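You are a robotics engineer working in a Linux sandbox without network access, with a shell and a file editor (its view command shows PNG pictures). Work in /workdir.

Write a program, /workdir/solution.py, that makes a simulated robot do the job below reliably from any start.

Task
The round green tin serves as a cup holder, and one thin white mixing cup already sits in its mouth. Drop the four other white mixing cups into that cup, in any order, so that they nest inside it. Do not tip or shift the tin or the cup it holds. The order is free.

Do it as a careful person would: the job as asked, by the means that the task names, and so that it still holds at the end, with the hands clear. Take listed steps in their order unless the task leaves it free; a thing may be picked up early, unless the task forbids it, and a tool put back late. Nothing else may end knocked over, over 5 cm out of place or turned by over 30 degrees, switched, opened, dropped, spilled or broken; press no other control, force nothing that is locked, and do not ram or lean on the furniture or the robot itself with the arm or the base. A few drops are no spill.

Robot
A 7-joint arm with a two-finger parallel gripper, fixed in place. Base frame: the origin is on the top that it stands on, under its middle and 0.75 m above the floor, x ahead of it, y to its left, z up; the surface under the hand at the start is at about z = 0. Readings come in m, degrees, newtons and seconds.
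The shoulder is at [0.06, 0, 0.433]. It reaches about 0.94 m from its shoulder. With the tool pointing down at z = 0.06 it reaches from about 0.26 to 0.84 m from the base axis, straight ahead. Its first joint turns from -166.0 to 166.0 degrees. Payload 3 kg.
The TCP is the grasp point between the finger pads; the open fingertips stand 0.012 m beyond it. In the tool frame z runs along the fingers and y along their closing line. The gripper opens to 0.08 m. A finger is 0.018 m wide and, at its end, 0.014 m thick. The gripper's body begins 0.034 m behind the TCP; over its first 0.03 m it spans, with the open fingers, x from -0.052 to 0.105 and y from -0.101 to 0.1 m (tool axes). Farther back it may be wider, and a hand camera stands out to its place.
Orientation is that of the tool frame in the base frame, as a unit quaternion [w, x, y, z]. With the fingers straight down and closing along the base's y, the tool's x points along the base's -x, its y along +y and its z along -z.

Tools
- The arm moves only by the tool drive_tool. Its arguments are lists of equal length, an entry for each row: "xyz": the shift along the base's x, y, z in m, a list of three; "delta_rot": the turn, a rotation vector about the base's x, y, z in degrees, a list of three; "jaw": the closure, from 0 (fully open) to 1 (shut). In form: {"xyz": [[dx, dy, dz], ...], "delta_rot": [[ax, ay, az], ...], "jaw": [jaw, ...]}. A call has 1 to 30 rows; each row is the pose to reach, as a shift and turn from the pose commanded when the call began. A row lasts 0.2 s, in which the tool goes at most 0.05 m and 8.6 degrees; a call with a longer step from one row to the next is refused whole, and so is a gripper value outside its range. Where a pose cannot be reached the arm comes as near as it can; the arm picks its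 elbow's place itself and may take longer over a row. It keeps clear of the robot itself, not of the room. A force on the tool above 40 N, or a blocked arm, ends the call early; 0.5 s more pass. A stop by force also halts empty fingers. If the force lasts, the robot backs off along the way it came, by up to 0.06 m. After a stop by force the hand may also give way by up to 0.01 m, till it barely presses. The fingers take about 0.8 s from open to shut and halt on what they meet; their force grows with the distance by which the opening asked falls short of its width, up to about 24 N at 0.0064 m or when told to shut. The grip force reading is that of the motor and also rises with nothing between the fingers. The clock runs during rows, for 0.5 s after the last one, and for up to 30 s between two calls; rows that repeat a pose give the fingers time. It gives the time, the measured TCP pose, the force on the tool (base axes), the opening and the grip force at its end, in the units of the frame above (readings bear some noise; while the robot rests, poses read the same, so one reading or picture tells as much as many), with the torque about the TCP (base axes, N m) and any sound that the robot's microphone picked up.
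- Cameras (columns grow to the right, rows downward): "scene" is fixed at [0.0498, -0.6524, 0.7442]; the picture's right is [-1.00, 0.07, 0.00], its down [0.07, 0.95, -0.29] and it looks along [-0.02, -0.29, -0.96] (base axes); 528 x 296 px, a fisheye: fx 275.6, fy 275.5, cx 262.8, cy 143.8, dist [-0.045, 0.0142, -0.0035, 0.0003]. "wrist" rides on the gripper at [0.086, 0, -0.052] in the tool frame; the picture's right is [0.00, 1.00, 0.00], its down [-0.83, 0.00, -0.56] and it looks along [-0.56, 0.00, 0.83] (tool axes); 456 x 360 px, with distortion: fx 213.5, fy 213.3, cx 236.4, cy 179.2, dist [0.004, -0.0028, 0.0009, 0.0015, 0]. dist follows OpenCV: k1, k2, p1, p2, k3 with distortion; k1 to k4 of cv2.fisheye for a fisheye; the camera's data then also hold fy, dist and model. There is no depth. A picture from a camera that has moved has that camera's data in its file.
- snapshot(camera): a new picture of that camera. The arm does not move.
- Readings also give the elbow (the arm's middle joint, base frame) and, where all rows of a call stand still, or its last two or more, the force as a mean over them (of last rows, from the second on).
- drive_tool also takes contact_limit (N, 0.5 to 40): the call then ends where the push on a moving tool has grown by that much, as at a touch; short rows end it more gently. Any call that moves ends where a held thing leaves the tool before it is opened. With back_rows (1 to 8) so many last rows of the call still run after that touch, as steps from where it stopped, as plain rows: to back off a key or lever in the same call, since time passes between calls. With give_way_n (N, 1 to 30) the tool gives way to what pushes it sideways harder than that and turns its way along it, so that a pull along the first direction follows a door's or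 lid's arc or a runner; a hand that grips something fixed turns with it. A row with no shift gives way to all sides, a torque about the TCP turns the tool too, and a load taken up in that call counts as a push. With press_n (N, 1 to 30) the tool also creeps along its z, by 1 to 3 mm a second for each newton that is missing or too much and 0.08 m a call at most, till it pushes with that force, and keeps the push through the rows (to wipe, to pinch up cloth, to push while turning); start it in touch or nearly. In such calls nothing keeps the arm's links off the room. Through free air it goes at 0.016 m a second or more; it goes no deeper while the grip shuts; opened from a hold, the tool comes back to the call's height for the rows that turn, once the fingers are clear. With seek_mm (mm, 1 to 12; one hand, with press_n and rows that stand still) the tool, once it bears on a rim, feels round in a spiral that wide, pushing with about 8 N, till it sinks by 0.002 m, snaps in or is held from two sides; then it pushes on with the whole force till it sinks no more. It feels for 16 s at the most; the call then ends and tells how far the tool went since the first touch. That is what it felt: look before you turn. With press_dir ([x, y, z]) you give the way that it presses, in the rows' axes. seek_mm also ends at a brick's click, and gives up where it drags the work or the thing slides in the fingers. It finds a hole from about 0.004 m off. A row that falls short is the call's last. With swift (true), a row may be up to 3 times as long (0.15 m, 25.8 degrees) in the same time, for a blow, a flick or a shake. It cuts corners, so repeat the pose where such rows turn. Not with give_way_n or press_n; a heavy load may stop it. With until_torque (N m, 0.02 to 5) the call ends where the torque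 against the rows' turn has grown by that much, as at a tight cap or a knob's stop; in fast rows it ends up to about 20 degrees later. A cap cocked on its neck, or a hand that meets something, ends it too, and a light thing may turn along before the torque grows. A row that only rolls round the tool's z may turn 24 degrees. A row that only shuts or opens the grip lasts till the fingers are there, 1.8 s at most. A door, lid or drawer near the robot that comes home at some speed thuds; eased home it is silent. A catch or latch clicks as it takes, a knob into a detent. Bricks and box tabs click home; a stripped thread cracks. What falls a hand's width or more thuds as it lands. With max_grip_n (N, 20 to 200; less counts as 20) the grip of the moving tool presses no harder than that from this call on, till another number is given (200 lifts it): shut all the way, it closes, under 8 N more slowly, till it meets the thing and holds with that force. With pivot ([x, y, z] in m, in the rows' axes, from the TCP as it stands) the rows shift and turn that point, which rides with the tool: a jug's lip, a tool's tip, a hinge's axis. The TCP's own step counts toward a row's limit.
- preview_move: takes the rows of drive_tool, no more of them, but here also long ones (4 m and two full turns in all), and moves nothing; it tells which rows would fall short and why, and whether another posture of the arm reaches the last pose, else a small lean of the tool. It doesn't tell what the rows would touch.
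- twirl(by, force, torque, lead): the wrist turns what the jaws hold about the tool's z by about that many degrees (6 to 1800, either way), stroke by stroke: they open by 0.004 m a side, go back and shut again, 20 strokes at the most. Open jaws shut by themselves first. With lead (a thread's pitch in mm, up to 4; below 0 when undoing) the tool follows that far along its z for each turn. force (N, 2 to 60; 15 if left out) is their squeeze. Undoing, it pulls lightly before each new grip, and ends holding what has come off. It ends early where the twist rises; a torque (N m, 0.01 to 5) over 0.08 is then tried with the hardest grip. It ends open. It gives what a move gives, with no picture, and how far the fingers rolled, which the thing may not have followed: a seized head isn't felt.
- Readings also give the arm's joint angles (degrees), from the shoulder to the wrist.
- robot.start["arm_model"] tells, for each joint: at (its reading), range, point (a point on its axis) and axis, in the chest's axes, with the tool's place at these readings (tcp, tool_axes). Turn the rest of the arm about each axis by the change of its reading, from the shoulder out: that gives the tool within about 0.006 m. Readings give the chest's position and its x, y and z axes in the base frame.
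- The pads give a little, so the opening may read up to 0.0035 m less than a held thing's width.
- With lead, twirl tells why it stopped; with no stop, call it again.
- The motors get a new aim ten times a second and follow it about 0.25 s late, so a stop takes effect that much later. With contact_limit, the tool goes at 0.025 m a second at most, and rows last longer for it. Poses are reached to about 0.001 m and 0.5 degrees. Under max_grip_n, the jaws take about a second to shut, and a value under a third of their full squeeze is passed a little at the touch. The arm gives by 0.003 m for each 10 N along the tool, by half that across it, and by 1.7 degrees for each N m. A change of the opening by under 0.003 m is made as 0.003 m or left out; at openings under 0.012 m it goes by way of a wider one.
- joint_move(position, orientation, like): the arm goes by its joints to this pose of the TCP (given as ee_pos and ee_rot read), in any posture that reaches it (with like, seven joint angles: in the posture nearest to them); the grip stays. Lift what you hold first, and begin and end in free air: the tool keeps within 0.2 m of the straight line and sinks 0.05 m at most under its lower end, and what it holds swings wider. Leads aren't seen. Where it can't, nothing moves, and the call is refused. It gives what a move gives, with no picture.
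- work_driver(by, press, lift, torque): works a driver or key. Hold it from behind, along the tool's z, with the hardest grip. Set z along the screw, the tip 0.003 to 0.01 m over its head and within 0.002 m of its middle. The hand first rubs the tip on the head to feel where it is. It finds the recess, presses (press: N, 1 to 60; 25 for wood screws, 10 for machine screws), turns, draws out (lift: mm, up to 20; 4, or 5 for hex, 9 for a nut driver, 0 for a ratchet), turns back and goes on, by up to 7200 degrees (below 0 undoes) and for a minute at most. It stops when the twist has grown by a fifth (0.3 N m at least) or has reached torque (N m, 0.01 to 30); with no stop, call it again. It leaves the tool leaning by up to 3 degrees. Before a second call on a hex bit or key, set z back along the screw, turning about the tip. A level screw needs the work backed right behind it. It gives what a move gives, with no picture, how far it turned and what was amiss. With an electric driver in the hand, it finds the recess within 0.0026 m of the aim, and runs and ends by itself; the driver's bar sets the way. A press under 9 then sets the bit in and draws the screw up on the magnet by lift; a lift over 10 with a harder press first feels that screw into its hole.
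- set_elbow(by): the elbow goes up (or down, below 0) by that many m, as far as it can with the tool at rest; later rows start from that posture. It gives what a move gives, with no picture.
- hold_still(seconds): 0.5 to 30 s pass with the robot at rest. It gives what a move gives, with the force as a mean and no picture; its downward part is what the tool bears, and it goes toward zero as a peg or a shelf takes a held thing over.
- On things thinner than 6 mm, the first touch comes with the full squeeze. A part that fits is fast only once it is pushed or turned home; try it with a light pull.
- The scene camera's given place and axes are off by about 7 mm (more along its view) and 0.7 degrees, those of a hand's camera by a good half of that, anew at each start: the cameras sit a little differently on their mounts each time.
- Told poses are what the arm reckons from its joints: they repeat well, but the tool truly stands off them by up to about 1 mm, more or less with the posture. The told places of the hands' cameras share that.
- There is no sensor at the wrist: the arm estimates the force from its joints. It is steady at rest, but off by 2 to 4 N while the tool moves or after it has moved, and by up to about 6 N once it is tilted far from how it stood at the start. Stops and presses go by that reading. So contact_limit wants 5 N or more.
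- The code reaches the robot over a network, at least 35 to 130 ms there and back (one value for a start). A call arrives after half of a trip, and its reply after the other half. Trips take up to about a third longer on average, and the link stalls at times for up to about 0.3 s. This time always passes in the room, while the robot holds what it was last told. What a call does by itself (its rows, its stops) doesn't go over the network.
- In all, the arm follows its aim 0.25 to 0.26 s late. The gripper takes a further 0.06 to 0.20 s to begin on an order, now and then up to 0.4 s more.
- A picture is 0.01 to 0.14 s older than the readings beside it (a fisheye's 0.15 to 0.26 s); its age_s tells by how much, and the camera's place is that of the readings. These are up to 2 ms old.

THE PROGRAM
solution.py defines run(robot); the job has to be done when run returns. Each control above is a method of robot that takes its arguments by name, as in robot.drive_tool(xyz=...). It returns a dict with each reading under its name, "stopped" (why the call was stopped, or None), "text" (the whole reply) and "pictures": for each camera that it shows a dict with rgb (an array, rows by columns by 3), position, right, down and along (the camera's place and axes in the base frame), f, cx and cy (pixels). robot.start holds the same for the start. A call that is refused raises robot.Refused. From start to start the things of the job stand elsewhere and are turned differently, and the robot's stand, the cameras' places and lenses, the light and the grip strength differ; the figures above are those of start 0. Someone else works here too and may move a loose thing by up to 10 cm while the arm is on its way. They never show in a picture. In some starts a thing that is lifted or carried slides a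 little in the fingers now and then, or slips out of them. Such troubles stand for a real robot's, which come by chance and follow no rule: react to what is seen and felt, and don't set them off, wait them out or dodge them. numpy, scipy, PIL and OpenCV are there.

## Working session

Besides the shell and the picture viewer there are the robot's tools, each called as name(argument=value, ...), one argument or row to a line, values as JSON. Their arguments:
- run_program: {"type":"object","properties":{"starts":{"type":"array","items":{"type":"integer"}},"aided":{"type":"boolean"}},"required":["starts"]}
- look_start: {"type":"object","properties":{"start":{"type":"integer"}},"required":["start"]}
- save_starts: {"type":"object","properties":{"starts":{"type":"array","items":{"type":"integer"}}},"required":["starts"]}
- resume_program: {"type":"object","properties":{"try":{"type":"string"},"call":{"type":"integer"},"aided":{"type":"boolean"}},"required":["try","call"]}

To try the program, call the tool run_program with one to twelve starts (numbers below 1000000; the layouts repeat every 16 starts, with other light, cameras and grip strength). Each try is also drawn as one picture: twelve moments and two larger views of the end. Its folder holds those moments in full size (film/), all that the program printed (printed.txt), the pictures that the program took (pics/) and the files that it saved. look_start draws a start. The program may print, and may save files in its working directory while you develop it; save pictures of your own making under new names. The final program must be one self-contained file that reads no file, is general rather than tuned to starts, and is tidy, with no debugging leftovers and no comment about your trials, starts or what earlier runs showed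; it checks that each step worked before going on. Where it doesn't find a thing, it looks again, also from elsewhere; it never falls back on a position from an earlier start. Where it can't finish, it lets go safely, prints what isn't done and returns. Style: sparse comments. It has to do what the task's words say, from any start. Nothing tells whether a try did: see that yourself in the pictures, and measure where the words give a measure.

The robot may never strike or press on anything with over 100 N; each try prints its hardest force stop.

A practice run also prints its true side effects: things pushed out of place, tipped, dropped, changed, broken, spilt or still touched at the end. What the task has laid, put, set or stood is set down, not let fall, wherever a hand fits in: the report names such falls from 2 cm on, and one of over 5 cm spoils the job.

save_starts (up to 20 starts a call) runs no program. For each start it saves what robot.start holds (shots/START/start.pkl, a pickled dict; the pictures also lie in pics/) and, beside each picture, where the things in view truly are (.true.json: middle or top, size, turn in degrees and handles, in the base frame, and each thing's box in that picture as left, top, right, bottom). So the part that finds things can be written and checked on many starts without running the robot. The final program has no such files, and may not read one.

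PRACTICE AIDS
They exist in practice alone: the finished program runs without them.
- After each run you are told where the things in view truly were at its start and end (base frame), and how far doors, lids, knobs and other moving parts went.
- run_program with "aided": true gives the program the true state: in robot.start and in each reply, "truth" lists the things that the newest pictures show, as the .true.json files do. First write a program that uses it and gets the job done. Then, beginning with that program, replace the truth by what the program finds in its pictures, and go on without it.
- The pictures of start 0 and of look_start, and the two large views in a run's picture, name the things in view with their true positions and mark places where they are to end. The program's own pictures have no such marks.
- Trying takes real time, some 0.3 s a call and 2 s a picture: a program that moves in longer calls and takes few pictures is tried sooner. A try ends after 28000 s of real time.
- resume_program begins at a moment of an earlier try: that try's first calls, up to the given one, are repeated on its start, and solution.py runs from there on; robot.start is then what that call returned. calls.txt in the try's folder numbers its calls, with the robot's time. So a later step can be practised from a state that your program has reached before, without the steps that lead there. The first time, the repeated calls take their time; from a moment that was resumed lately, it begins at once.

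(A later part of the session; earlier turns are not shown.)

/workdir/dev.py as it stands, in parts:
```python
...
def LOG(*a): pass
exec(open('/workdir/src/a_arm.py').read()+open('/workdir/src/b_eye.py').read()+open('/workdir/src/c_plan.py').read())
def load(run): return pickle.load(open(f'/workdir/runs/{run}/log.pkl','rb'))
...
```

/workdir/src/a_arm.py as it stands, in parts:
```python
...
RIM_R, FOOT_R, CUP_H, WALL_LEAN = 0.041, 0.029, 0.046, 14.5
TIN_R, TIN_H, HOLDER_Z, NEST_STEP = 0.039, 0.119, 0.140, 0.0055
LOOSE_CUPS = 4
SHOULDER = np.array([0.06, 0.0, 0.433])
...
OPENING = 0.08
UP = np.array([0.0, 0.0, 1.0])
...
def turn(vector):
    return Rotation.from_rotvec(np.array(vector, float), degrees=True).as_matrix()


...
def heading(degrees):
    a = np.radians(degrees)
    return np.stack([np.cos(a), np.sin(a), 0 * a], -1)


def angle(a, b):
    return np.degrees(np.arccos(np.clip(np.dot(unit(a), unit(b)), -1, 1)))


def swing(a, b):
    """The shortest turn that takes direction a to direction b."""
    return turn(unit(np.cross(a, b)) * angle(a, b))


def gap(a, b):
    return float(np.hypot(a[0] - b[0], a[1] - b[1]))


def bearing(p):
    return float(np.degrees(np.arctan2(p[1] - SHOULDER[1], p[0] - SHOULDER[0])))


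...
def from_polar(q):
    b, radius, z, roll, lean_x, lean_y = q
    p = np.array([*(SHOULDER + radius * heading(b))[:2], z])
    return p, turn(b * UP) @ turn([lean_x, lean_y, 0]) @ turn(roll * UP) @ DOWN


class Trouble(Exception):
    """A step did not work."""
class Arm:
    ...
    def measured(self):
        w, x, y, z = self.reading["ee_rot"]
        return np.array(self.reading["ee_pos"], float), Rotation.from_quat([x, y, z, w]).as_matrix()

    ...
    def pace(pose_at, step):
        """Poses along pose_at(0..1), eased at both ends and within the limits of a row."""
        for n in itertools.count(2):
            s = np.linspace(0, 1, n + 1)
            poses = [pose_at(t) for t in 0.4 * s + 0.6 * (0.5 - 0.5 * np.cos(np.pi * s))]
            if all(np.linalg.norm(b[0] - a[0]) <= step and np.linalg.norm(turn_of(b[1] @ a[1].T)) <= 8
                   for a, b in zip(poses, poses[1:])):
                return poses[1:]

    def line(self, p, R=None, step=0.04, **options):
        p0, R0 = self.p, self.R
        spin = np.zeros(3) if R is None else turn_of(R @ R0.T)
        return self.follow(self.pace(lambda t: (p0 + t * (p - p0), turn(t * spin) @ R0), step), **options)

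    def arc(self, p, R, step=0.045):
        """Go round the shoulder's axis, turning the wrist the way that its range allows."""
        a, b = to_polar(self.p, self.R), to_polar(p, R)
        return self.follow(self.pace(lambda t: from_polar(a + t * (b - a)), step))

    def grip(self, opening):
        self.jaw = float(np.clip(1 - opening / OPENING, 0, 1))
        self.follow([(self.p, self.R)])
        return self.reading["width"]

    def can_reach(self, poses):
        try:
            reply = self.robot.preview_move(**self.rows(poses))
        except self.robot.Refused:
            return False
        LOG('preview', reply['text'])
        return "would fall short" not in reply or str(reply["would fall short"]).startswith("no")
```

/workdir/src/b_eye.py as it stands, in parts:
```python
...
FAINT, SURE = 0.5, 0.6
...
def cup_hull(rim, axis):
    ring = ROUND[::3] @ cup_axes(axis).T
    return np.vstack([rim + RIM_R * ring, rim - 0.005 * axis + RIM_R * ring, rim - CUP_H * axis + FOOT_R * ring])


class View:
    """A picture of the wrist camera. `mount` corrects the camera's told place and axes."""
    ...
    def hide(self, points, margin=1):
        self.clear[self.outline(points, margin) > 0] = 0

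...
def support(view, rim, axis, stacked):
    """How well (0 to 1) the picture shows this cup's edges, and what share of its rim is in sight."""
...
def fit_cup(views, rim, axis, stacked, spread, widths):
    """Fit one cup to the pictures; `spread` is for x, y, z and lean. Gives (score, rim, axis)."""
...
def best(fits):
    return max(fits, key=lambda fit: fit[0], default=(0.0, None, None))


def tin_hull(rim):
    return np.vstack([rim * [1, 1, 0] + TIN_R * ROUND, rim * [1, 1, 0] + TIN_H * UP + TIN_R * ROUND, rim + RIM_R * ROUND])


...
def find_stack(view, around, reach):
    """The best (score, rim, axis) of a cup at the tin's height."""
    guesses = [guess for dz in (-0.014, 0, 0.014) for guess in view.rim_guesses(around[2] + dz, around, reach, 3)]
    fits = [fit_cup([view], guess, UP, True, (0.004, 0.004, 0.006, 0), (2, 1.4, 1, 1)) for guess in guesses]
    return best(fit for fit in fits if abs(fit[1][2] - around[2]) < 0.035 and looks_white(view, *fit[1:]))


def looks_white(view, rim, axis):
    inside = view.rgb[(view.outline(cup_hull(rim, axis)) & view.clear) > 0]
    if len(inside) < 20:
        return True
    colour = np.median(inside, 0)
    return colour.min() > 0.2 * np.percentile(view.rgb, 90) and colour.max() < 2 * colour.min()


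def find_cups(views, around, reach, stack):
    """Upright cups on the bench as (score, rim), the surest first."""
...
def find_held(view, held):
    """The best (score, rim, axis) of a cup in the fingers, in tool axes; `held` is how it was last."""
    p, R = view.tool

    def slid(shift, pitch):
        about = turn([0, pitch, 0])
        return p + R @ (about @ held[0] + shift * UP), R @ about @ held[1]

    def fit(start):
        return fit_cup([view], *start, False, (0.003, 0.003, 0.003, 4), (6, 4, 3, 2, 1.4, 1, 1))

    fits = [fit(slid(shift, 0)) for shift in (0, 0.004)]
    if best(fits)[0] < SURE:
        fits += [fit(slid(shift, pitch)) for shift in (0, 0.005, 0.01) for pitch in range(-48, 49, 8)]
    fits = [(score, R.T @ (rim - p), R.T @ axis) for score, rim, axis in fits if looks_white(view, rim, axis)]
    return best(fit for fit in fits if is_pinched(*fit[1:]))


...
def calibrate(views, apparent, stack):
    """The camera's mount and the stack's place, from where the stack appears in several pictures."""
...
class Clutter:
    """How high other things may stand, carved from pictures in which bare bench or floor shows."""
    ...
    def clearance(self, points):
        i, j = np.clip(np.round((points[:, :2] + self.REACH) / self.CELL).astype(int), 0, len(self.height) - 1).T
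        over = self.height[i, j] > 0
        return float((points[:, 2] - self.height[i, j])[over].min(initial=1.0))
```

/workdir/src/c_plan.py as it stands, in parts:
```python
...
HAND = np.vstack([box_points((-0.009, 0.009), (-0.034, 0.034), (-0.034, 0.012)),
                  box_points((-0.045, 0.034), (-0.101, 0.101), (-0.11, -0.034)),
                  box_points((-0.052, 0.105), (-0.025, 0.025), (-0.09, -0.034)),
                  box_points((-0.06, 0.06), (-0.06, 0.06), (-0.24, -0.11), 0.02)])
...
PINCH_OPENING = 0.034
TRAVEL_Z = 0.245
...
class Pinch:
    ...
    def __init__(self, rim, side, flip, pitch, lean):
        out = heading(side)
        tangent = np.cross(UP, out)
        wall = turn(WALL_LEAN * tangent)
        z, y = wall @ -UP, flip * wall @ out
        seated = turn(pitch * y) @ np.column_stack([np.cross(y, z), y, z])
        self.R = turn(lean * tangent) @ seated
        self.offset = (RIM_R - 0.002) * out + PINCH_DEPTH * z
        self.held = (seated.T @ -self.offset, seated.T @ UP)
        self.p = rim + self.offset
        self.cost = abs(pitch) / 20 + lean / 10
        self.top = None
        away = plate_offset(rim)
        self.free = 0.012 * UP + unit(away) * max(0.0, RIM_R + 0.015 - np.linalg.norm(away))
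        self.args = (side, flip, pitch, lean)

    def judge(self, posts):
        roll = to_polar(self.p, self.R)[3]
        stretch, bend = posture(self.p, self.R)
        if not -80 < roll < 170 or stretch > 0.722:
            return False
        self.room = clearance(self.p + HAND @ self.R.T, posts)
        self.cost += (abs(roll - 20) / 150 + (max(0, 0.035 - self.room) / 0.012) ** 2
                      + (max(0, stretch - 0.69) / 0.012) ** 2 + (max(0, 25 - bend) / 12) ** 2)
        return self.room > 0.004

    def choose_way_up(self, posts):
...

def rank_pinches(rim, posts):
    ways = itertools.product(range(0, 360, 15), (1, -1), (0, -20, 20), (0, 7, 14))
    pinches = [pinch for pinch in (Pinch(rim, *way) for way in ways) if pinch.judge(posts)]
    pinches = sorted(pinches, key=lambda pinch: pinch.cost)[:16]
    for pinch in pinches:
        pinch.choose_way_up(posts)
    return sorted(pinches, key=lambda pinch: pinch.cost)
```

View /workdir/v/z.png

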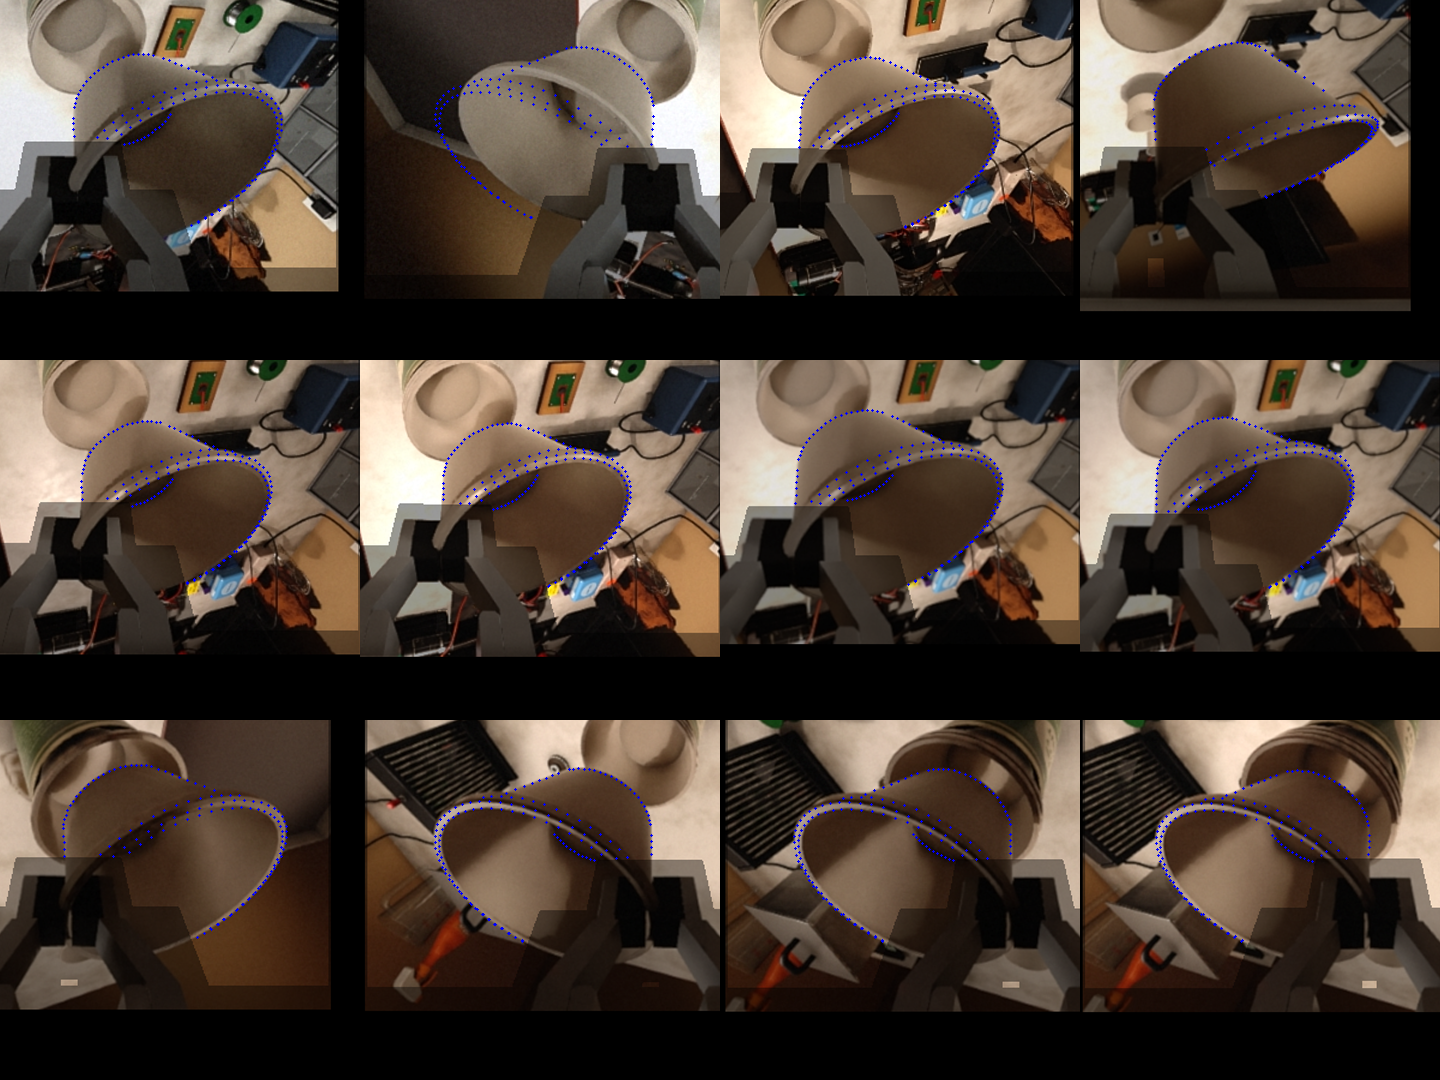

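```bash
cd /workdir && python - <<'EOF'
import re
s=open('src/b_eye.py').read()
s=s.replace("""    fits = [(score, R.T @ (rim - p), R.T @ axis) for score, rim, axis in fits if looks_white(view, rim, axis)]
""","""    fits = [(score, R.T @ (rim - p), R.T @ axis) for score, rim, axis in fits]
""")
s=s.replace("colour.min() > 0.2 * np.percentile(view.rgb, 90) and colour.max() < 2 * colour.min()","colour.min() > 0.12 * np.percentile(view.rgb, 90) and colour.max() < 2.6 * colour.min()")
open('src/b_eye.py','w').write(s)
s=open('src/a_arm.py').read()
s=s.replace("""                return poses[1:]
""","""                return poses[1:] + poses[-1:]
""")
open('src/a_arm.py','w').write(s)
s=open('src/c_plan.py').read()
s=s.replace("        self.args = (side, flip, pitch, lean)\n","        self.args = (side, flip, pitch, lean)  # LOG(\n")
s=s.replace("def judge(self, posts):","def judge(self, posts, clutter):")
s=s.replace("""        self.room = clearance(self.p + HAND @ self.R.T, posts)
        self.cost += (abs(roll - 20) / 150 + (max(0, 0.035 - self.room) / 0.012) ** 2
                      + (max(0, stretch - 0.69) / 0.012) ** 2 + (max(0, 25 - bend) / 12) ** 2)
        return self.room > 0.004
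""","""        hand = self.p + HAND @ self.R.T
        self.room = clearance(hand, posts)
        self.cost += (abs(roll - 20) / 150 + (max(0, 0.035 - self.room) / 0.012) ** 2
                      + (max(0, stretch - 0.69) / 0.012) ** 2 + (max(0, 25 - bend) / 12) ** 2
                      + min(2, max(0, 0.02 - clutter.clearance(hand)) / 0.02))
        return self.room > 0.004
""")
s=s.replace("def rank_pinches(rim, posts):","def rank_pinches(rim, posts, clutter):").replace("pinch.judge(posts)]","pinch.judge(posts, clutter)]")
open('src/c_plan.py','w').write(s)
EOF
cat > src/d_job.py <<'EOF'


# Poses as (radius, height, roll, lean_x, lean_y), at any bearing.
SEARCH_POSE = (0.34, 0.36, 0, 0, 8)
SURVEY_POSES = ((0.33, 0.31, 0, 0, 25), (0.48, 0.32, 0, 0, 12), (0.66, 0.26, 0, 0, 0))
# Looks at the stack as (distance, roll, lean).
STACK_LOOKS = ((0.24, -55, 10), (0.17, 10, 0), (0.22, 110, 0))
CAMERA, CAMERA_AXIS = np.array([0.086, 0, -0.052]), np.array([-0.56, 0, 0.83])
FINGERTIPS = np.array([[0.009, 0, 0.012], [-0.009, 0, 0.012]])
RELEASE_OPENING = 0.022


def aim(target, distance, roll, lean):
    R = from_polar([bearing(target), 0, 0, roll, 0, 0])[1] @ turn([0, lean, 0])
    return target - R @ (CAMERA + distance * CAMERA_AXIS), R


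class Job:
    def __init__(self, robot):
        self.robot, self.arm = robot, Arm(robot)
        self.mount = np.zeros(6)
        self.stack = None
        self.cups = []
        self.clutter = None
        self.held = None
        self.pinch = None
        self.nested = 0

    def look(self):
        reply = self.robot.snapshot(camera="wrist")
        KEEP(self, reply)  # LOG(
        return View(reply["pictures"]["wrist"], self.arm.measured(), self.arm.reading["width"], self.mount)

    def travel(self, p, R):
        if not self.arm.arc(p, R) and self.arm.reading["stopped"] and not self.arm.arc(p, R, step=0.02):
            raise Trouble("the arm's way is blocked")

    def look_from(self, p, R):
        self.travel(p, R)
        view = self.look()
        if self.held:
            p, R = view.tool
            view.hide(cup_hull(p + R @ self.held[0], R @ self.held[1]), 6)
        return view

    def stack_candidates(self, height):
        """Look round the robot, first to the side where the bench is, for a cup's rim at this height."""
        first, side = bearing(self.arm.p if self.stack is None else self.stack), 1
        for offset in (0, 35, -35, 70, -70, 0, 18, -18, 52, -52, 105, -105, 140, -140):
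            b = first + side * offset
            if abs(b) > 160:
                continue
            view = self.look_from(*from_polar([b, *SEARCH_POSE]))
            if not offset:
                left, right = np.array_split(view.rgb, 2, axis=1)
                side = 1 if right.mean() > left.mean() else -1
            score, rim, _ = find_stack(view, SHOULDER * [1, 1, 0] + 0.42 * heading(b) + height * UP, 0.24)
            LOG('search', b, score, rim)
            if score > FAINT:
                yield view.p + (rim - view.p) * (height - view.p[2]) / (rim[2] - view.p[2])

    def find_tin(self):
        """Find the tin with its cup, and use it to find how the camera sits on the hand."""
        for guess in self.stack_candidates(HOLDER_Z):
            views, rims = [], []
            for pose in STACK_LOOKS:
                views.append(self.look_from(*aim(guess, *pose)))
                score, rim, _ = find_stack(views[-1], guess, 0.05)
                LOG('calib', score, rim)
                if score < FAINT:
                    break
                rims.append(rim)
            if len(rims) == len(STACK_LOOKS) and any(map(shows_green, views, rims)):
                found = calibrate(views, rims, guess)
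                if found:
                    self.mount, self.stack = found
                    self.stack_views = views
                    LOG('tin', self.mount, self.stack)
                    return
        raise Trouble("the tin with its cup was not found")

    def measure_stack(self, guess):
        """The (score, rim, axis) of the top cup near this place, from two sides."""
        views = [self.look_from(*aim(guess, *pose)) for pose in STACK_LOOKS[1:]]
        starts = [guess + dz * UP for dz in np.arange(-0.006, 0.013, 0.003)]
        fit = best(fit_cup(views, rim, UP, True, (0.0015, 0.0015, 0.003, 2), (2, 1.4, 1, 1)) for rim in starts)
        if fit[0] < SURE:
            starts = [find_stack(view, guess, 0.05)[1] for view in views]
            fit = best([fit] + [fit_cup(views, rim, UP, True, (0.004, 0.004, 0.006, 8), (4, 3, 2, 1.4, 1, 1))
                                for rim in starts if rim is not None])
        LOG('measure', fit)
        return fit

    def find_stack_again(self):
        for guess in self.stack_candidates(self.stack[2]):
            fit = self.measure_stack(guess)
            if fit[0] > FAINT:
                return fit
        raise Trouble("the tin is no longer to be found")

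    def survey(self):
        """Find the loose cups; look farther round while some are missing."""
        views, found = [], []
        middle = bearing(self.stack)
        for offset in (0, 28, -28):
            for pose in SURVEY_POSES[:2 if offset else 3]:
                views.append(self.look_from(*from_polar([middle + offset, *pose])))
                views[-1].hide(tin_hull(self.stack), 2)
            found = find_cups(views, SHOULDER * [1, 1, 0] + 0.5 * heading(middle), 0.5, self.stack)
            LOG('survey', found)
            if len(found) >= LOOSE_CUPS - self.nested:
                break
        self.cups = [rim for _, rim in found[:LOOSE_CUPS - self.nested]]
        self.clutter = Clutter(views, self.stack)

    def confirm(self, rim):
        """The cup's exact place, or None if it or a neighbour is not where it was."""
        view = self.look()
        view.hide(tin_hull(self.stack), 2)
        score, seen, _ = fit_cup([view], rim, UP, False, (0.004, 0.004, 0.001, 0), (4, 3, 2, 1.4, 1, 1))
        strangers = [cup for sure, cup in find_cups([view], rim, 0.15, self.stack)
                     if sure > SURE and all(gap(cup, known) > 0.02 for known in self.cups)]
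        LOG('confirm', score, seen, strangers)
        if score > FAINT and gap(seen, rim) < 0.012 and not strangers:
            return np.array([*seen[:2], CUP_H])
        return None

    def plan_pinch(self):
        for rim in sorted(self.cups, key=lambda cup: gap(cup, self.stack)):
            posts = [self.stack] + [cup for cup in self.cups if cup is not rim]
            for pinch in rank_pinches(rim, posts, self.clutter):
                LOG('pinch', rim, pinch.args, pinch.cost, pinch.room)
                if self.arm.can_reach([(pinch.top, pinch.R), (pinch.p, pinch.R)]):
                    return rim, pinch
        raise Trouble("no cup is in reach" if self.cups else "no loose cup was found")

    def check_hold(self, view):
        score, *held = find_held(view, self.held)
        LOG('held', score, held)
        self.held = held if score > FAINT else None
        return self.held is not None

    def pick(self):
        """Take a cup by its wall and lift it to travel height; tells whether it is in the hand."""
        arm = self.arm
        planned, pinch = self.plan_pinch()
        arm.jaw = 1 - PINCH_OPENING / OPENING
        self.travel(pinch.top, pinch.R)
        near = pinch.p - 0.03 * pinch.R[:, 2]
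        rim = planned
        for stop in (near + 0.4 * (pinch.top - near), near):
            rim = self.confirm(rim) if arm.line(stop + rim - planned, pinch.R) else None
            if rim is None:
                break
        else:
            grasp = pinch.p + rim - planned
            if arm.line(near + rim - planned) and arm.line(grasp, contact_limit=8):
                arm.grip(0)
                self.held, self.pinch = pinch.held, pinch
                arm.line(grasp + pinch.free, step=0.015)
                if not self.check_hold(self.look()):
                    arm.line(grasp + 0.002 * UP, step=0.015, contact_limit=8)
                    arm.grip(PINCH_OPENING)
            if not self.held:
                arm.line(near + rim - planned)
        arm.line(pinch.top, pinch.R)
        self.cups = [cup for cup in self.cups if cup is not planned]
        return self.held is not None

    def release_pose(self):
        """Where the held cup hangs upright in the stack, with the fingertips just clear of its rim."""
        rim, axis = self.held
        R = from_polar([bearing(self.stack), 0, 0, 0, 0, 0])[1]
        R = swing(R @ axis, UP) @ R
        height = max(0.021, ((rim - FINGERTIPS) @ R[2]).max() + 0.0065)
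        return self.stack + height * UP - R @ rim, R

    def line_up(self, height):
        """Hold the cup over the stack. Gives the stack's score and how far off the cup is, or None if it is lost."""
        p, R = self.release_pose()
        (self.travel if self.arm.p[2] > TRAVEL_Z - 0.005 and height > 0.05 else self.arm.line)(p + height * UP, R)
        view = self.look()
        if not self.check_hold(view):
            return None
        view.hide(cup_hull(view.tool[0] + view.tool[1] @ self.held[0], view.tool[1] @ self.held[1]), 3)
        return view

    def place(self):
        """Lower the held cup into the stack and let go; tells whether it got that far."""
        arm = self.arm
        for _ in range(5):
            p, R = self.release_pose()
            self.travel(np.array([*p[:2], TRAVEL_Z + 0.01]), R)
            view = self.look()
            if not self.check_hold(view):
                return False
            self.hide_held(view)
            score, rim, _ = fit_cup([view], self.stack, UP, True, (0.002, 0.002, 0.0005, 0), (2, 1.4, 1, 1))
            LOG('over', score, rim - self.stack)
            if score < FAINT or gap(rim, self.stack) > 0.004:
                self.stack[:2] = self.find_stack_again()[1][:2]
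                continue
            for _ in range(3):
                p, R = self.release_pose()
                arm.line(p + 0.033 * UP, R)
                view = self.look()
                if not self.check_hold(view):
                    break
                self.hide_held(view)
                LOG('entry', support(view, self.stack, UP, True), self.release_pose()[0] - p, angle(R @ self.held[1], UP))
                if gap(self.release_pose()[0], p) < 0.002 and angle(R @ self.held[1], UP) < 4:
                    p, R = self.release_pose()
                    arm.line(p + 0.033 * UP, R)
                    if arm.line(p, contact_limit=6):
                        self.let_go()
                        return True
                    break
            arm.line(np.array([*arm.p[:2], TRAVEL_Z]))
            if not self.held:
                return False
        raise Trouble("the cup could not be lined up with the stack")

    def hide_held(self, view):
        p, R = view.tool
        view.hide(cup_hull(p + R @ self.held[0], R @ self.held[1]), 3)

    def let_go(self):
        arm = self.arm
        arm.grip(RELEASE_OPENING)
        self.held = None
        arm.line(arm.p - 0.035 * arm.R[:, 2])
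        arm.line(np.array([*arm.p[:2], TRAVEL_Z]))

    def check_stack(self):
        """Count the cup that was let go, if the stack has grown by one step and is level."""
        self.arm.jaw = 0.0
        score, rim, axis = self.measure_stack(self.stack)
        if score < FAINT:
            score, rim, axis = self.find_stack_again()
        rise = rim[2] - self.stack[2]
        LOG('rise', rise, angle(axis, UP), rim - self.stack)
        if rise > 0.013 or angle(axis, UP) > 8:
            raise Trouble("the top cup sits crooked")
        if gap(rim, self.stack) > 0.003:
            self.stack[:2] = rim[:2]
        if rise < 0.0025:
            return False
        self.stack[2] = rim[2]
        self.nested += 1
        return True

    def work(self):
        self.find_tin()
        for _ in range(16):
            if not self.cups:
                self.survey()
            if not (self.pick() and self.place() and self.check_stack()):
                print('RETRY', self.arm.reading['time_s'])  # LOG(
                self.arm.grip(OPENING)
                self.cups = []
            if self.nested == LOOSE_CUPS:
                return
        raise Trouble("too many tries failed")

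    def stand_clear(self):
        arm = self.arm
        arm.line(np.array([*arm.p[:2], max(arm.p[2], TRAVEL_Z)]))
        arm.arc(*from_polar([bearing(arm.p), *SEARCH_POSE]))


def run(robot):
    job = Job(robot)
    try:
        job.work()
        print("Done: all four cups are nested in the tin's cup.")
    except (Trouble, robot.Refused) as trouble:
        print(f"Not done: {LOOSE_CUPS - job.nested} of the {LOOSE_CUPS} cups are not nested; {trouble}.")
    finally:  # LOG(
        SAVE()  # LOG(
    job.stand_clear()
EOF
cat > src/z_log.py <<'EOF'

import pickle, sys, builtins
_F=open('log.txt','w'); _L=[]
np.set_printoptions(precision=4,suppress=True,linewidth=200)
def LOG(*a): builtins.print(*[round(float(x),4) if isinstance(x,float) else x for x in a],file=_F,flush=True)
def KEEP(job,reply):
    f=sys._getframe(2); tag=f.f_code.co_name
    if tag=='look_from':
        f=f.f_back
        while f.f_code.co_name.startswith('<'): f=f.f_back
        tag=f.f_code.co_name
    L=dict(pictures={'wrist':reply['pictures']['wrist']},truth=reply.get('truth',[]),tag=tag,pose=job.arm.measured(),width=job.arm.reading['width'],mount=job.mount.copy(),held=job.held,stack=None if job.stack is None else job.stack.copy(),time=job.arm.reading['time_s'])
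    LOG('PIC',len(_L),tag,[(t['centre'],t.get('tilt')) for t in L['truth'] if t['name']=='mixing cup'])
    _L.append(L)
def SAVE(): pickle.dump(_L,open('log.pkl','wb'))
EOF
cat > build.sh <<'EOF'
#!/bin/bash
cd /workdir
if [ "$1" = final ]; then cat src/a_arm.py src/b_eye.py src/c_plan.py src/d_job.py | grep -v 'LOG(' > solution.py
else cat src/a_arm.py src/b_eye.py src/c_plan.py src/d_job.py src/z_log.py > solution.py; fi
python -m py_compile solution.py && wc -l solution.py
EOF
chmod +x build.sh && ./build.sh
```

```text
907 solution.py
```

run_program(
  starts=[12,16,17,18],
  aided=true,
)

```text
start 12: the program ran to its end; ended at 185 s after 130 calls; force stops 0; side effects: none; picture: runs/005_start12/film.png
truly, at the start (base frame, m): mixing cup middle [0.583, -0.053, 0.023], turned 73.0 degrees; cup top [0.45, 0.02, 0.1], turned 0.0 degrees; mixing cup middle [0.322, -0.069, 0.023], turned -178.0 degrees; mixing cup middle [0.584, 0.112, 0.023], turned 74.0 degrees; mixing cup middle [0.776, 0.098, 0.023], turned 180.0 degrees; mixing cup middle [0.45, 0.02, 0.117], turned 0.0 degrees; tea tin middle [0.45, 0.02, 0.06], turned 0.0 degrees
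truly, at the end (base frame, m): mixing cup middle [0.45, 0.02, 0.124], turned 61.0 degrees; cup top [0.45, 0.02, 0.101], turned 0.0 degrees; mixing cup middle [0.45, 0.02, 0.131], turned 172.0 degrees; mixing cup middle [0.45, 0.02, 0.137], turned 25.0 degrees; mixing cup middle [0.45, 0.02, 0.142], turned 178.0 degrees; mixing cup middle [0.45, 0.02, 0.118], turned 0.0 degrees; tea tin middle [0.45, 0.02, 0.06], turned 0.0 degrees; small gear middle [0.36, 0.195, 0.008], turned 0.0 degrees; large gear middle [0.3, 0.2, 0.008], turned 0.0 degrees; circuit board jig middle [0.5, 0.215, 0.007], turned 0.0 degrees; sponge middle [0.2, 0.185, 0.016]; fume fan rotor middle [0.37, 0.329, 0.07], turned to -0.0 degrees (shut 0.0, open 360.0)
truly, parts that move: fume fan rotor turns from 0 (shut) to 360 (open) degrees: -0 at the start, -0 to -0 on the way, -0 at the end; fume fan switch turns from -22 (shut) to 22 (open) degrees: -22 at the start, -22 to -22 on the way, -22 at the end; ultrasonic bath start button slides from 0 (shut) to 2 (open) mm: -0 at the start, -0 to -0 on the way, -0 at the end; tweezers leg turns from 0 (shut) to 6 (open) degrees: -0 at the start, -0 to -0 on the way, -0 at the end; servo tester dial turns from 0 (shut) to 140 (open) degrees: 0 at the start, 0 to 0 on the way, 0 at the end; servo tester switch turns from -22 (shut) to 22 (open) degrees: -22 at the start, -22 to -22 on the way, -22 at the end; charger mode switch turns from -22 (shut) to 22 (open) degrees: -22 at the start, -22 to -22 on the way, -22 at the end; charger start button slides from 0 (shut) to 2 (open) mm: -0 at the start, -0 to -0 on the way, -0 at the end
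RETRY 69.8
Done: all four cups are nested in the tin's cup.

start 16: the program ran to its end; ended at 175 s after 117 calls; force stops 0; side effects: none; picture: runs/005_start16/film.png
truly, at the start (base frame, m): mixing cup middle [0.125, -0.485, 0.023], turned -83.0 degrees; cup top [0.02, -0.45, 0.1], turned -90.0 degrees; mixing cup middle [0.042, -0.214, 0.023], turned -168.0 degrees; mixing cup middle [0.07, -0.644, 0.023], turned 56.0 degrees; mixing cup middle [0.086, -0.798, 0.023], turned -86.0 degrees; mixing cup middle [0.02, -0.45, 0.117], turned -90.0 degrees; tea tin middle [0.02, -0.45, 0.06], turned -90.0 degrees; fume fan switch middle [0.325, -0.372, 0.143], turned to -22.0 degrees (shut -22.0, open 22.0); small gear middle [0.195, -0.36, 0.008], turned -90.0 degrees; large gear middle [0.2, -0.3, 0.008], turned -90.0 degrees; fume fan rotor middle [0.329, -0.371, 0.07], turned to -0.0 degrees (shut 0.0, open 360.0); circuit board jig middle [0.215, -0.5, 0.007], turned -90.0 degrees; sponge middle [0.185, -0.2, 0.016]; fume fan middle [0.33, -0.37, 0.065], turned -70.0 degrees; ultrasonic bath start button middle [0.257, -0.202, 0.047], slid to -0.0 (shut 0.0, open 0.002); ultrasonic bath lid middle [0.33, -0.14, 0.146], turned -90.0 degrees
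truly, at the end (base frame, m): mixing cup middle [0.02, -0.45, 0.126], turned -135.0 degrees; cup top [0.02, -0.45, 0.101], turned -90.0 degrees; mixing cup middle [0.02, -0.45, 0.137], turned 75.0 degrees; mixing cup middle [0.02, -0.451, 0.132], turned 45.0 degrees; mixing cup middle [0.02, -0.45, 0.142], turned -135.0 degrees; mixing cup middle [0.02, -0.45, 0.118], turned -90.0 degrees; tea tin middle [0.02, -0.45, 0.06], turned -90.0 degrees; fume fan switch middle [0.325, -0.372, 0.143], turned to -22.0 degrees (shut -22.0, open 22.0); small gear middle [0.195, -0.36, 0.008], turned -90.0 degrees; large gear middle [0.2, -0.3, 0.008], turned -90.0 degrees; sponge middle [0.185, -0.2, 0.016]; ultrasonic bath start button middle [0.257, -0.202, 0.047], slid to -0.0 (shut 0.0, open 0.002); fume fan rotor middle [0.329, -0.371, 0.07], turned to -0.0 degrees (shut 0.0, open 360.0); ultrasonic bath lid middle [0.33, -0.14, 0.146], turned -90.0 degrees; circuit board jig middle [0.215, -0.5, 0.007], turned -90.0 degrees
truly, parts that move: fume fan switch turns from -22 (shut) to 22 (open) degrees: -22 at the start, -22 to -22 on the way, -22 at the end; fume fan rotor turns from 0 (shut) to 360 (open) degrees: -0 at the start, -0 to -0 on the way, -0 at the end; ultrasonic bath start button slides from 0 (shut) to 2 (open) mm: -0 at the start, -0 to -0 on the way, -0 at the end; tweezers leg turns from 0 (shut) to 6 (open) degrees: -0 at the start, -0 to -0 on the way, -0 at the end; charger mode switch turns from -22 (shut) to 22 (open) degrees: -22 at the start, -22 to -22 on the way, -22 at the end; charger start button slides from 0 (shut) to 2 (open) mm: -0 at the start, -0 to -0 on the way, -0 at the end; soldering heat dial turns from 0 (shut) to 140 (open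) degrees: 0 at the start, 0 to 0 on the way, 0 at the end; servo tester dial turns from 0 (shut) to 140 (open) degrees: 0 at the start, 0 to 0 on the way, 0 at the end
Done: all four cups are nested in the tin's cup.

start 17: the program ran to its end; ended at 173 s after 119 calls; force stops 0; side effects: none; picture: runs/005_start17/film.png
truly, at the start (base frame, m): mixing cup middle [0.578, -0.043, 0.023], turned 114.0 degrees; cup top [0.45, 0.02, 0.1], turned 0.0 degrees; mixing cup middle [0.242, -0.052, 0.023], turned -152.0 degrees; mixing cup middle [0.694, 0.112, 0.023], turned -37.0 degrees; mixing cup middle [0.868, 0.041, 0.023], turned -177.0 degrees; fume fan switch middle [0.372, 0.325, 0.143], turned to -22.0 degrees (shut -22.0, open 22.0); fume fan rotor middle [0.37, 0.329, 0.07], turned to -0.0 degrees (shut 0.0, open 360.0); fume fan middle [0.37, 0.33, 0.065], turned 20.0 degrees; ultrasonic bath lid middle [0.14, 0.33, 0.146], turned 0.0 degrees; small gear middle [0.36, 0.195, 0.008], turned 0.0 degrees; mixing cup middle [0.45, 0.02, 0.117], turned 0.0 degrees; large gear middle [0.3, 0.2, 0.008], turned 0.0 degrees; solder reel middle [0.483, 0.31, 0.013], turned 0.0 degrees; soldering heat dial middle [0.502, 0.434, 0.075], turned to 0.0 degrees (shut 0.0, open 140.0); sponge middle [0.2, 0.185, 0.016]; soldering station switch middle [0.548, 0.427, 0.077], turned to -22.0 degrees (shut -22.0, open 22.0)
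truly, at the end (base frame, m): mixing cup middle [0.45, 0.02, 0.124], turned 90.0 degrees; cup top [0.45, 0.02, 0.101], turned 0.0 degrees; mixing cup middle [0.451, 0.02, 0.129], turned 149.0 degrees; mixing cup middle [0.451, 0.021, 0.135], turned -61.0 degrees; mixing cup middle [0.451, 0.021, 0.143], turned -132.0 degrees; mixing cup middle [0.45, 0.02, 0.119], turned 0.0 degrees; tea tin middle [0.45, 0.02, 0.06], turned 0.0 degrees; small gear middle [0.36, 0.195, 0.008], turned 0.0 degrees; large gear middle [0.3, 0.2, 0.008], turned 0.0 degrees; circuit board jig middle [0.5, 0.215, 0.007], turned 0.0 degrees; sponge middle [0.2, 0.185, 0.016]; fume fan rotor middle [0.37, 0.329, 0.07], turned to -0.0 degrees (shut 0.0, open 360.0)
truly, parts that move: fume fan switch turns from -22 (shut) to 22 (open) degrees: -22 at the start, -22 to -22 on the way, -22 at the end; fume fan rotor turns from 0 (shut) to 360 (open) degrees: -0 at the start, -0 to -0 on the way, -0 at the end; soldering heat dial turns from 0 (shut) to 140 (open) degrees: 0 at the start, 0 to 0 on the way, 0 at the end; soldering station switch turns from -22 (shut) to 22 (open) degrees: -22 at the start, -22 to -22 on the way, -22 at the end; ultrasonic bath start button slides from 0 (shut) to 2 (open) mm: -0 at the start, -0 to -0 on the way, -0 at the end; tweezers leg turns from 0 (shut) to 6 (open) degrees: -0 at the start, -0 to -0 on the way, -0 at the end; servo tester dial turns from 0 (shut) to 140 (open) degrees: 0 at the start, 0 to 0 on the way, 0 at the end; servo tester switch turns from -22 (shut) to 22 (open) degrees: -22 at the start, -22 to -22 on the way, -22 at the end
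Done: all four cups are nested in the tin's cup.

start 18: the program ran to its end; ended at 172 s after 119 calls; force stops 0; side effects: none; picture: runs/005_start18/film.png
truly, at the start (base frame, m): mixing cup middle [0.594, -0.063, 0.023], turned -114.0 degrees; cup top [0.45, 0.02, 0.1], turned 0.0 degrees; mixing cup middle [0.261, -0.06, 0.023], turned 94.0 degrees; mixing cup middle [0.688, 0.113, 0.023], turned -26.0 degrees; mixing cup middle [0.821, 0.049, 0.023], turned -34.0 degrees; fume fan switch middle [0.372, 0.325, 0.143], turned to -22.0 degrees (shut -22.0, open 22.0); fume fan rotor middle [0.37, 0.329, 0.07], turned to -0.0 degrees (shut 0.0, open 360.0); soldering heat dial middle [0.502, 0.434, 0.075], turned to 0.0 degrees (shut 0.0, open 140.0); fume fan middle [0.37, 0.33, 0.065], turned 20.0 degrees; soldering station switch middle [0.548, 0.427, 0.077], turned to -22.0 degrees (shut -22.0, open 22.0); spray can middle [0.52, 0.56, 0.661], turned 0.0 degrees; top left parts cabinet drawer middle [0.471, 0.691, 0.233], slid to 0.0 (shut 0.0, open 0.125); shock absorber middle [0.451, 0.681, 0.213], turned 90.0 degrees; shock absorber middle [0.491, 0.681, 0.213], turned 90.0 degrees; soldering station middle [0.52, 0.456, 0.032], turned 0.0 degrees; solder reel middle [0.483, 0.31, 0.013], turned 0.0 degrees
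truly, at the end (base frame, m): mixing cup middle [0.45, 0.02, 0.125], turned -128.0 degrees; cup top [0.45, 0.02, 0.1], turned 0.0 degrees; mixing cup middle [0.45, 0.02, 0.131], turned 51.0 degrees; mixing cup middle [0.45, 0.02, 0.136], turned -40.0 degrees; mixing cup middle [0.45, 0.02, 0.141], turned -9.0 degrees; mixing cup middle [0.45, 0.02, 0.118], turned 0.0 degrees; tea tin middle [0.45, 0.02, 0.06], turned 0.0 degrees; small gear middle [0.36, 0.195, 0.008], turned 0.0 degrees; large gear middle [0.3, 0.2, 0.008], turned 0.0 degrees; circuit board jig middle [0.5, 0.215, 0.007], turned 0.0 degrees; sponge middle [0.2, 0.185, 0.016]; fume fan rotor middle [0.37, 0.329, 0.07], turned to -0.0 degrees (shut 0.0, open 360.0)
truly, parts that move: fume fan switch turns from -22 (shut) to 22 (open) degrees: -22 at the start, -22 to -22 on the way, -22 at the end; fume fan rotor turns from 0 (shut) to 360 (open) degrees: -0 at the start, -0 to -0 on the way, -0 at the end; soldering heat dial turns from 0 (shut) to 140 (open) degrees: 0 at the start, 0 to 0 on the way, 0 at the end; soldering station switch turns from -22 (shut) to 22 (open) degrees: -22 at the start, -22 to -22 on the way, -22 at the end; top left parts cabinet drawer slides from 0 (shut) to 125 (open) mm: 0 at the start, 0 to 0 on the way, 0 at the end; ultrasonic bath start button slides from 0 (shut) to 2 (open) mm: -0 at the start, -0 to -0 on the way, -0 at the end; tweezers leg turns from 0 (shut) to 6 (open) degrees: -0 at the start, -0 to -0 on the way, -0 at the end; servo tester dial turns from 0 (shut) to 140 (open) degrees: 0 at the start, 0 to 0 on the way, 0 at the end
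Done: all four cups are nested in the tin's cup.
```

```bash
cd /workdir; grep -v '^drive\|^preview' runs/005_start12/log.txt | cut -c1-260 | sed -n 1,60p; cat runs/005_start12/calls.txt | tail -3
```

```text
PIC 0 stack_candidates [([0.583, -0.053, 0.023], 0), ([0.322, -0.069, 0.023], 0), ([0.584, 0.112, 0.023], 0), ([0.776, 0.098, 0.023], 0), ([0.45, 0.02, 0.117], 0)]
search -6.0504 0.6919 [0.4385 0.0177 0.1499]
PIC 1 find_tin [([0.583, -0.053, 0.023], 0), ([0.322, -0.069, 0.023], 0), ([0.584, 0.112, 0.023], 0), ([0.776, 0.098, 0.023], 0), ([0.45, 0.02, 0.117], 0)]
calib 0.7595 [0.4409 0.0267 0.1491]
PIC 2 find_tin [([0.583, -0.053, 0.023], 0), ([0.322, -0.069, 0.023], 0), ([0.584, 0.112, 0.023], 0), ([0.776, 0.098, 0.023], 0), ([0.45, 0.02, 0.117], 0)]
calib 0.7398 [0.4403 0.0175 0.1443]
PIC 3 find_tin [([0.583, -0.053, 0.023], 0), ([0.322, -0.069, 0.023], 0), ([0.584, 0.112, 0.023], 0), ([0.776, 0.098, 0.023], 0), ([0.45, 0.02, 0.117], 0)]
calib 0.7502 [0.4523 0.0147 0.1421]
tin [ 0.0009  0.0037  0.0082 -0.213   0.1587  0.012 ] [0.448  0.0207 0.14  ]
PIC 4 survey [([0.583, -0.053, 0.023], 0), ([0.322, -0.069, 0.023], 0), ([0.584, 0.112, 0.023], 0), ([0.776, 0.098, 0.023], 0), ([0.45, 0.02, 0.117], 0)]
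PIC 5 survey [([0.583, -0.053, 0.023], 0), ([0.322, -0.069, 0.023], 0), ([0.584, 0.112, 0.023], 0), ([0.776, 0.098, 0.023], 0), ([0.45, 0.02, 0.117], 0)]
PIC 6 survey [([0.583, -0.053, 0.023], 0), ([0.322, -0.069, 0.023], 0), ([0.584, 0.112, 0.023], 0), ([0.776, 0.098, 0.023], 0), ([0.45, 0.02, 0.117], 0)]
survey [(0.7455617216473232, array([0.7755, 0.0971, 0.046 ])), (0.7189835305840704, array([ 0.5825, -0.0539,  0.046 ])), (0.6688948134180818, array([ 0.3208, -0.0672,  0.046 ])), (0.571443248847333, array([0.5857, 0.1124, 0.046 ]))]
pinch [ 0.5825 -0.0539  0.046 ] (285, -1, 0, 0) 0.0312 0.0538
PIC 7 confirm [([0.583, -0.053, 0.023], 0), ([0.322, -0.069, 0.023], 0), ([0.584, 0.112, 0.023], 0), ([0.776, 0.098, 0.023], 0), ([0.45, 0.02, 0.117], 0)]
confirm 0.7333 [ 0.583  -0.0512  0.0436] []
PIC 8 confirm [([0.583, -0.053, 0.023], 0), ([0.322, -0.069, 0.023], 0), ([0.584, 0.112, 0.023], 0), ([0.776, 0.098, 0.023], 0), ([0.45, 0.02, 0.117], 0)]
confirm 0.5864 [ 0.5835 -0.0509  0.0421] []
PIC 9 pick [([0.584, -0.05, 0.035], 1), ([0.322, -0.069, 0.023], 0), ([0.584, 0.112, 0.023], 0), ([0.776, 0.098, 0.023], 0), ([0.45, 0.02, 0.117], 0)]
held 0.649 [array([-0.0027,  0.0393,  0.0125]), array([-0.0188,  0.2382, -0.971 ])]
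PIC 10 place [([0.446, 0.018, 0.234], 1), ([0.322, -0.069, 0.023], 0), ([0.584, 0.112, 0.023], 0), ([0.776, 0.098, 0.023], 0), ([0.45, 0.02, 0.117], 0)]
held 0.685 [array([-0.0013,  0.0397,  0.0121]), array([ 0.0152,  0.2585, -0.9659])]
over 0.7015 [0.0014 0.0002 0.0002]
PIC 11 place [([0.447, 0.018, 0.175], 2), ([0.322, -0.069, 0.023], 0), ([0.584, 0.112, 0.023], 0), ([0.776, 0.098, 0.023], 0), ([0.45, 0.02, 0.117], 0)]
held 0.7754 [array([-0.0015,  0.0391,  0.0126]), array([ 0.0042,  0.2512, -0.9679])]
entry (0.6812765460954301, 0.5277777777777778) [-0.0003  0.0004  0.0009] 0.7636
PIC 12 measure_stack [([0.45, 0.02, 0.123], 0), ([0.322, -0.069, 0.023], 0), ([0.584, 0.112, 0.023], 0), ([0.776, 0.098, 0.023], 0), ([0.45, 0.02, 0.118], 0)]
PIC 13 measure_stack [([0.45, 0.02, 0.123], 0), ([0.322, -0.069, 0.023], 0), ([0.584, 0.112, 0.023], 0), ([0.776, 0.098, 0.023], 0), ([0.45, 0.02, 0.118], 0)]
measure (0.7249003876016336, array([0.4483, 0.0209, 0.1456]), array([0.0042, 0.0156, 0.9999]))
rise 0.0056 0.9245 [0.0004 0.0002 0.0056]
pinch [ 0.3208 -0.0672  0.046 ] (315, -1, 0, 0) 0.5277 0.053
PIC 14 confirm [([0.45, 0.02, 0.123], 0), ([0.322, -0.069, 0.023], 0), ([0.584, 0.112, 0.023], 0), ([0.776, 0.098, 0.023], 0), ([0.45, 0.02, 0.118], 0)]
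confirm 0.7339 [ 0.3213 -0.066   0.0435] []
PIC 15 confirm [([0.45, 0.02, 0.123], 0), ([0.341, 0.003, 0.023], 0), ([0.584, 0.112, 0.023], 0), ([0.776, 0.098, 0.023], 0), ([0.45, 0.02, 0.118], 0)]
confirm 0.1786 [ 0.3214 -0.0705  0.0446] [array([ 0.3414, -0.    ,  0.046 ])]
PIC 16 survey [([0.45, 0.02, 0.123], 0), ([0.341, 0.003, 0.023], 0), ([0.584, 0.112, 0.023], 0), ([0.776, 0.098, 0.023], 0), ([0.45, 0.02, 0.118], 0)]
PIC 17 survey [([0.45, 0.02, 0.123], 0), ([0.341, 0.003, 0.023], 0), ([0.584, 0.112, 0.023], 0), ([0.776, 0.098, 0.023], 0), ([0.45, 0.02, 0.118], 0)]
PIC 18 survey [([0.45, 0.02, 0.123], 0), ([0.341, 0.003, 0.023], 0), ([0.584, 0.112, 0.023], 0), ([0.776, 0.098, 0.023], 0), ([0.45, 0.02, 0.118], 0)]
survey [(0.751557257383518, array([0.7759, 0.0973, 0.046 ])), (0.6526267624466644, array([0.341 , 0.0037, 0.046 ])), (0.5767078443612915, array([0.5867, 0.1128, 0.046 ]))]
pinch [0.341  0.0037 0.046 ] (285, -1, -20, 7) 2.4843 0.0328
PIC 19 confirm [([0.45, 0.02, 0.123], 0), ([0.341, 0.003, 0.023], 0), ([0.584, 0.112, 0.023], 0), ([0.776, 0.098, 0.023], 0), ([0.45, 0.02, 0.118], 0)]
confirm 0.7538 [0.344  0.0063 0.0437] []
PIC 20 confirm [([0.45, 0.02, 0.123], 0), ([0.341, 0.003, 0.023], 0), ([0.584, 0.112, 0.023], 0), ([0.776, 0.098, 0.023], 0), ([0.45, 0.02, 0.118], 0)]
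confirm 0.7658 [0.3435 0.0059 0.043 ] []
PIC 21 pick [([0.45, 0.02, 0.123], 0), ([0.343, 0.009, 0.04], 8), ([0.584, 0.112, 0.023], 0), ([0.776, 0.098, 0.023], 0), ([0.45, 0.02, 0.118], 0)]
held 0.806 [array([-0.0008,  0.0394,  0.0115]), array([-0.3493,  0.2391, -0.906 ])]
PIC 22 place [([0.45, 0.02, 0.123], 0), ([0.445, 0.018, 0.235], 1), ([0.584, 0.112, 0.023], 0), ([0.776, 0.098, 0.023], 0), ([0.45, 0.02, 0.118], 0)]
held 0.8029 [array([-0.0004,  0.0394,  0.0106]), array([-0.3423,  0.2299, -0.911 ])]
over 0.6809 [0.0031 0.0012 0.0003]
PIC 23 place [([0.45, 0.02, 0.123], 0), ([0.446, 0.018, 0.18], 1), ([0.584, 0.112, 0.023], 0), ([0.776, 0.098, 0.023], 0), ([0.45, 0.02, 0.118], 0)]
held 0.8219 [array([-0.0002,  0.0392,  0.0105]), array([-0.3425,  0.2305, -0.9108])]
entry (0.4297512528153859, 0.5833333333333334) [ 0.0002  0.0002 -0.    ] 0.0397
PIC 24 measure_stack [([0.45, 0.02, 0.124], 0), ([0.45, 0.02, 0.131], 0), ([0.584, 0.112, 0.023], 0), ([0.776, 0.098, 0.023], 0), ([0.45, 0.02, 0.118], 0)]
PIC 25 measure_stack [([0.45, 0.02, 0.124], 0), ([0.45, 0.02, 0.131], 0), ([0.584, 0.112, 0.023], 0), ([0.776, 0.098, 0.023], 0), ([0.45, 0.02, 0.118], 0)]
measure (0.7257413963818365, array([0.4488, 0.0216, 0.1538]), array([0.0005, 0.0129, 0.9999]))
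rise 0.0082 0.7379 [0.0008 0.0009 0.0082]
pinch [0.5867 0.1128 0.046 ] (315, -1, 0, 0) 0.108 0.0372
PIC 26 confirm [([0.45, 0.02, 0.124], 0), ([0.45, 0.02, 0.131], 0), ([0.584, 0.112, 0.023], 0), ([0.776, 0.098, 0.023], 0), ([0.45, 0.02, 0.118], 0)]
confirm 0.6772 [0.5832 0.1146 0.0432] []
PIC 27 confirm [([0.45, 0.02, 0.124], 0), ([0.45, 0.02, 0.131], 0), ([0.584, 0.112, 0.023], 0), ([0.776, 0.098, 0.023], 0), ([0.45, 0.02, 0.118], 0)]
128 178.9 s snapshot
129 180.3 s drive_tool
130 185.1 s drive_tool
```

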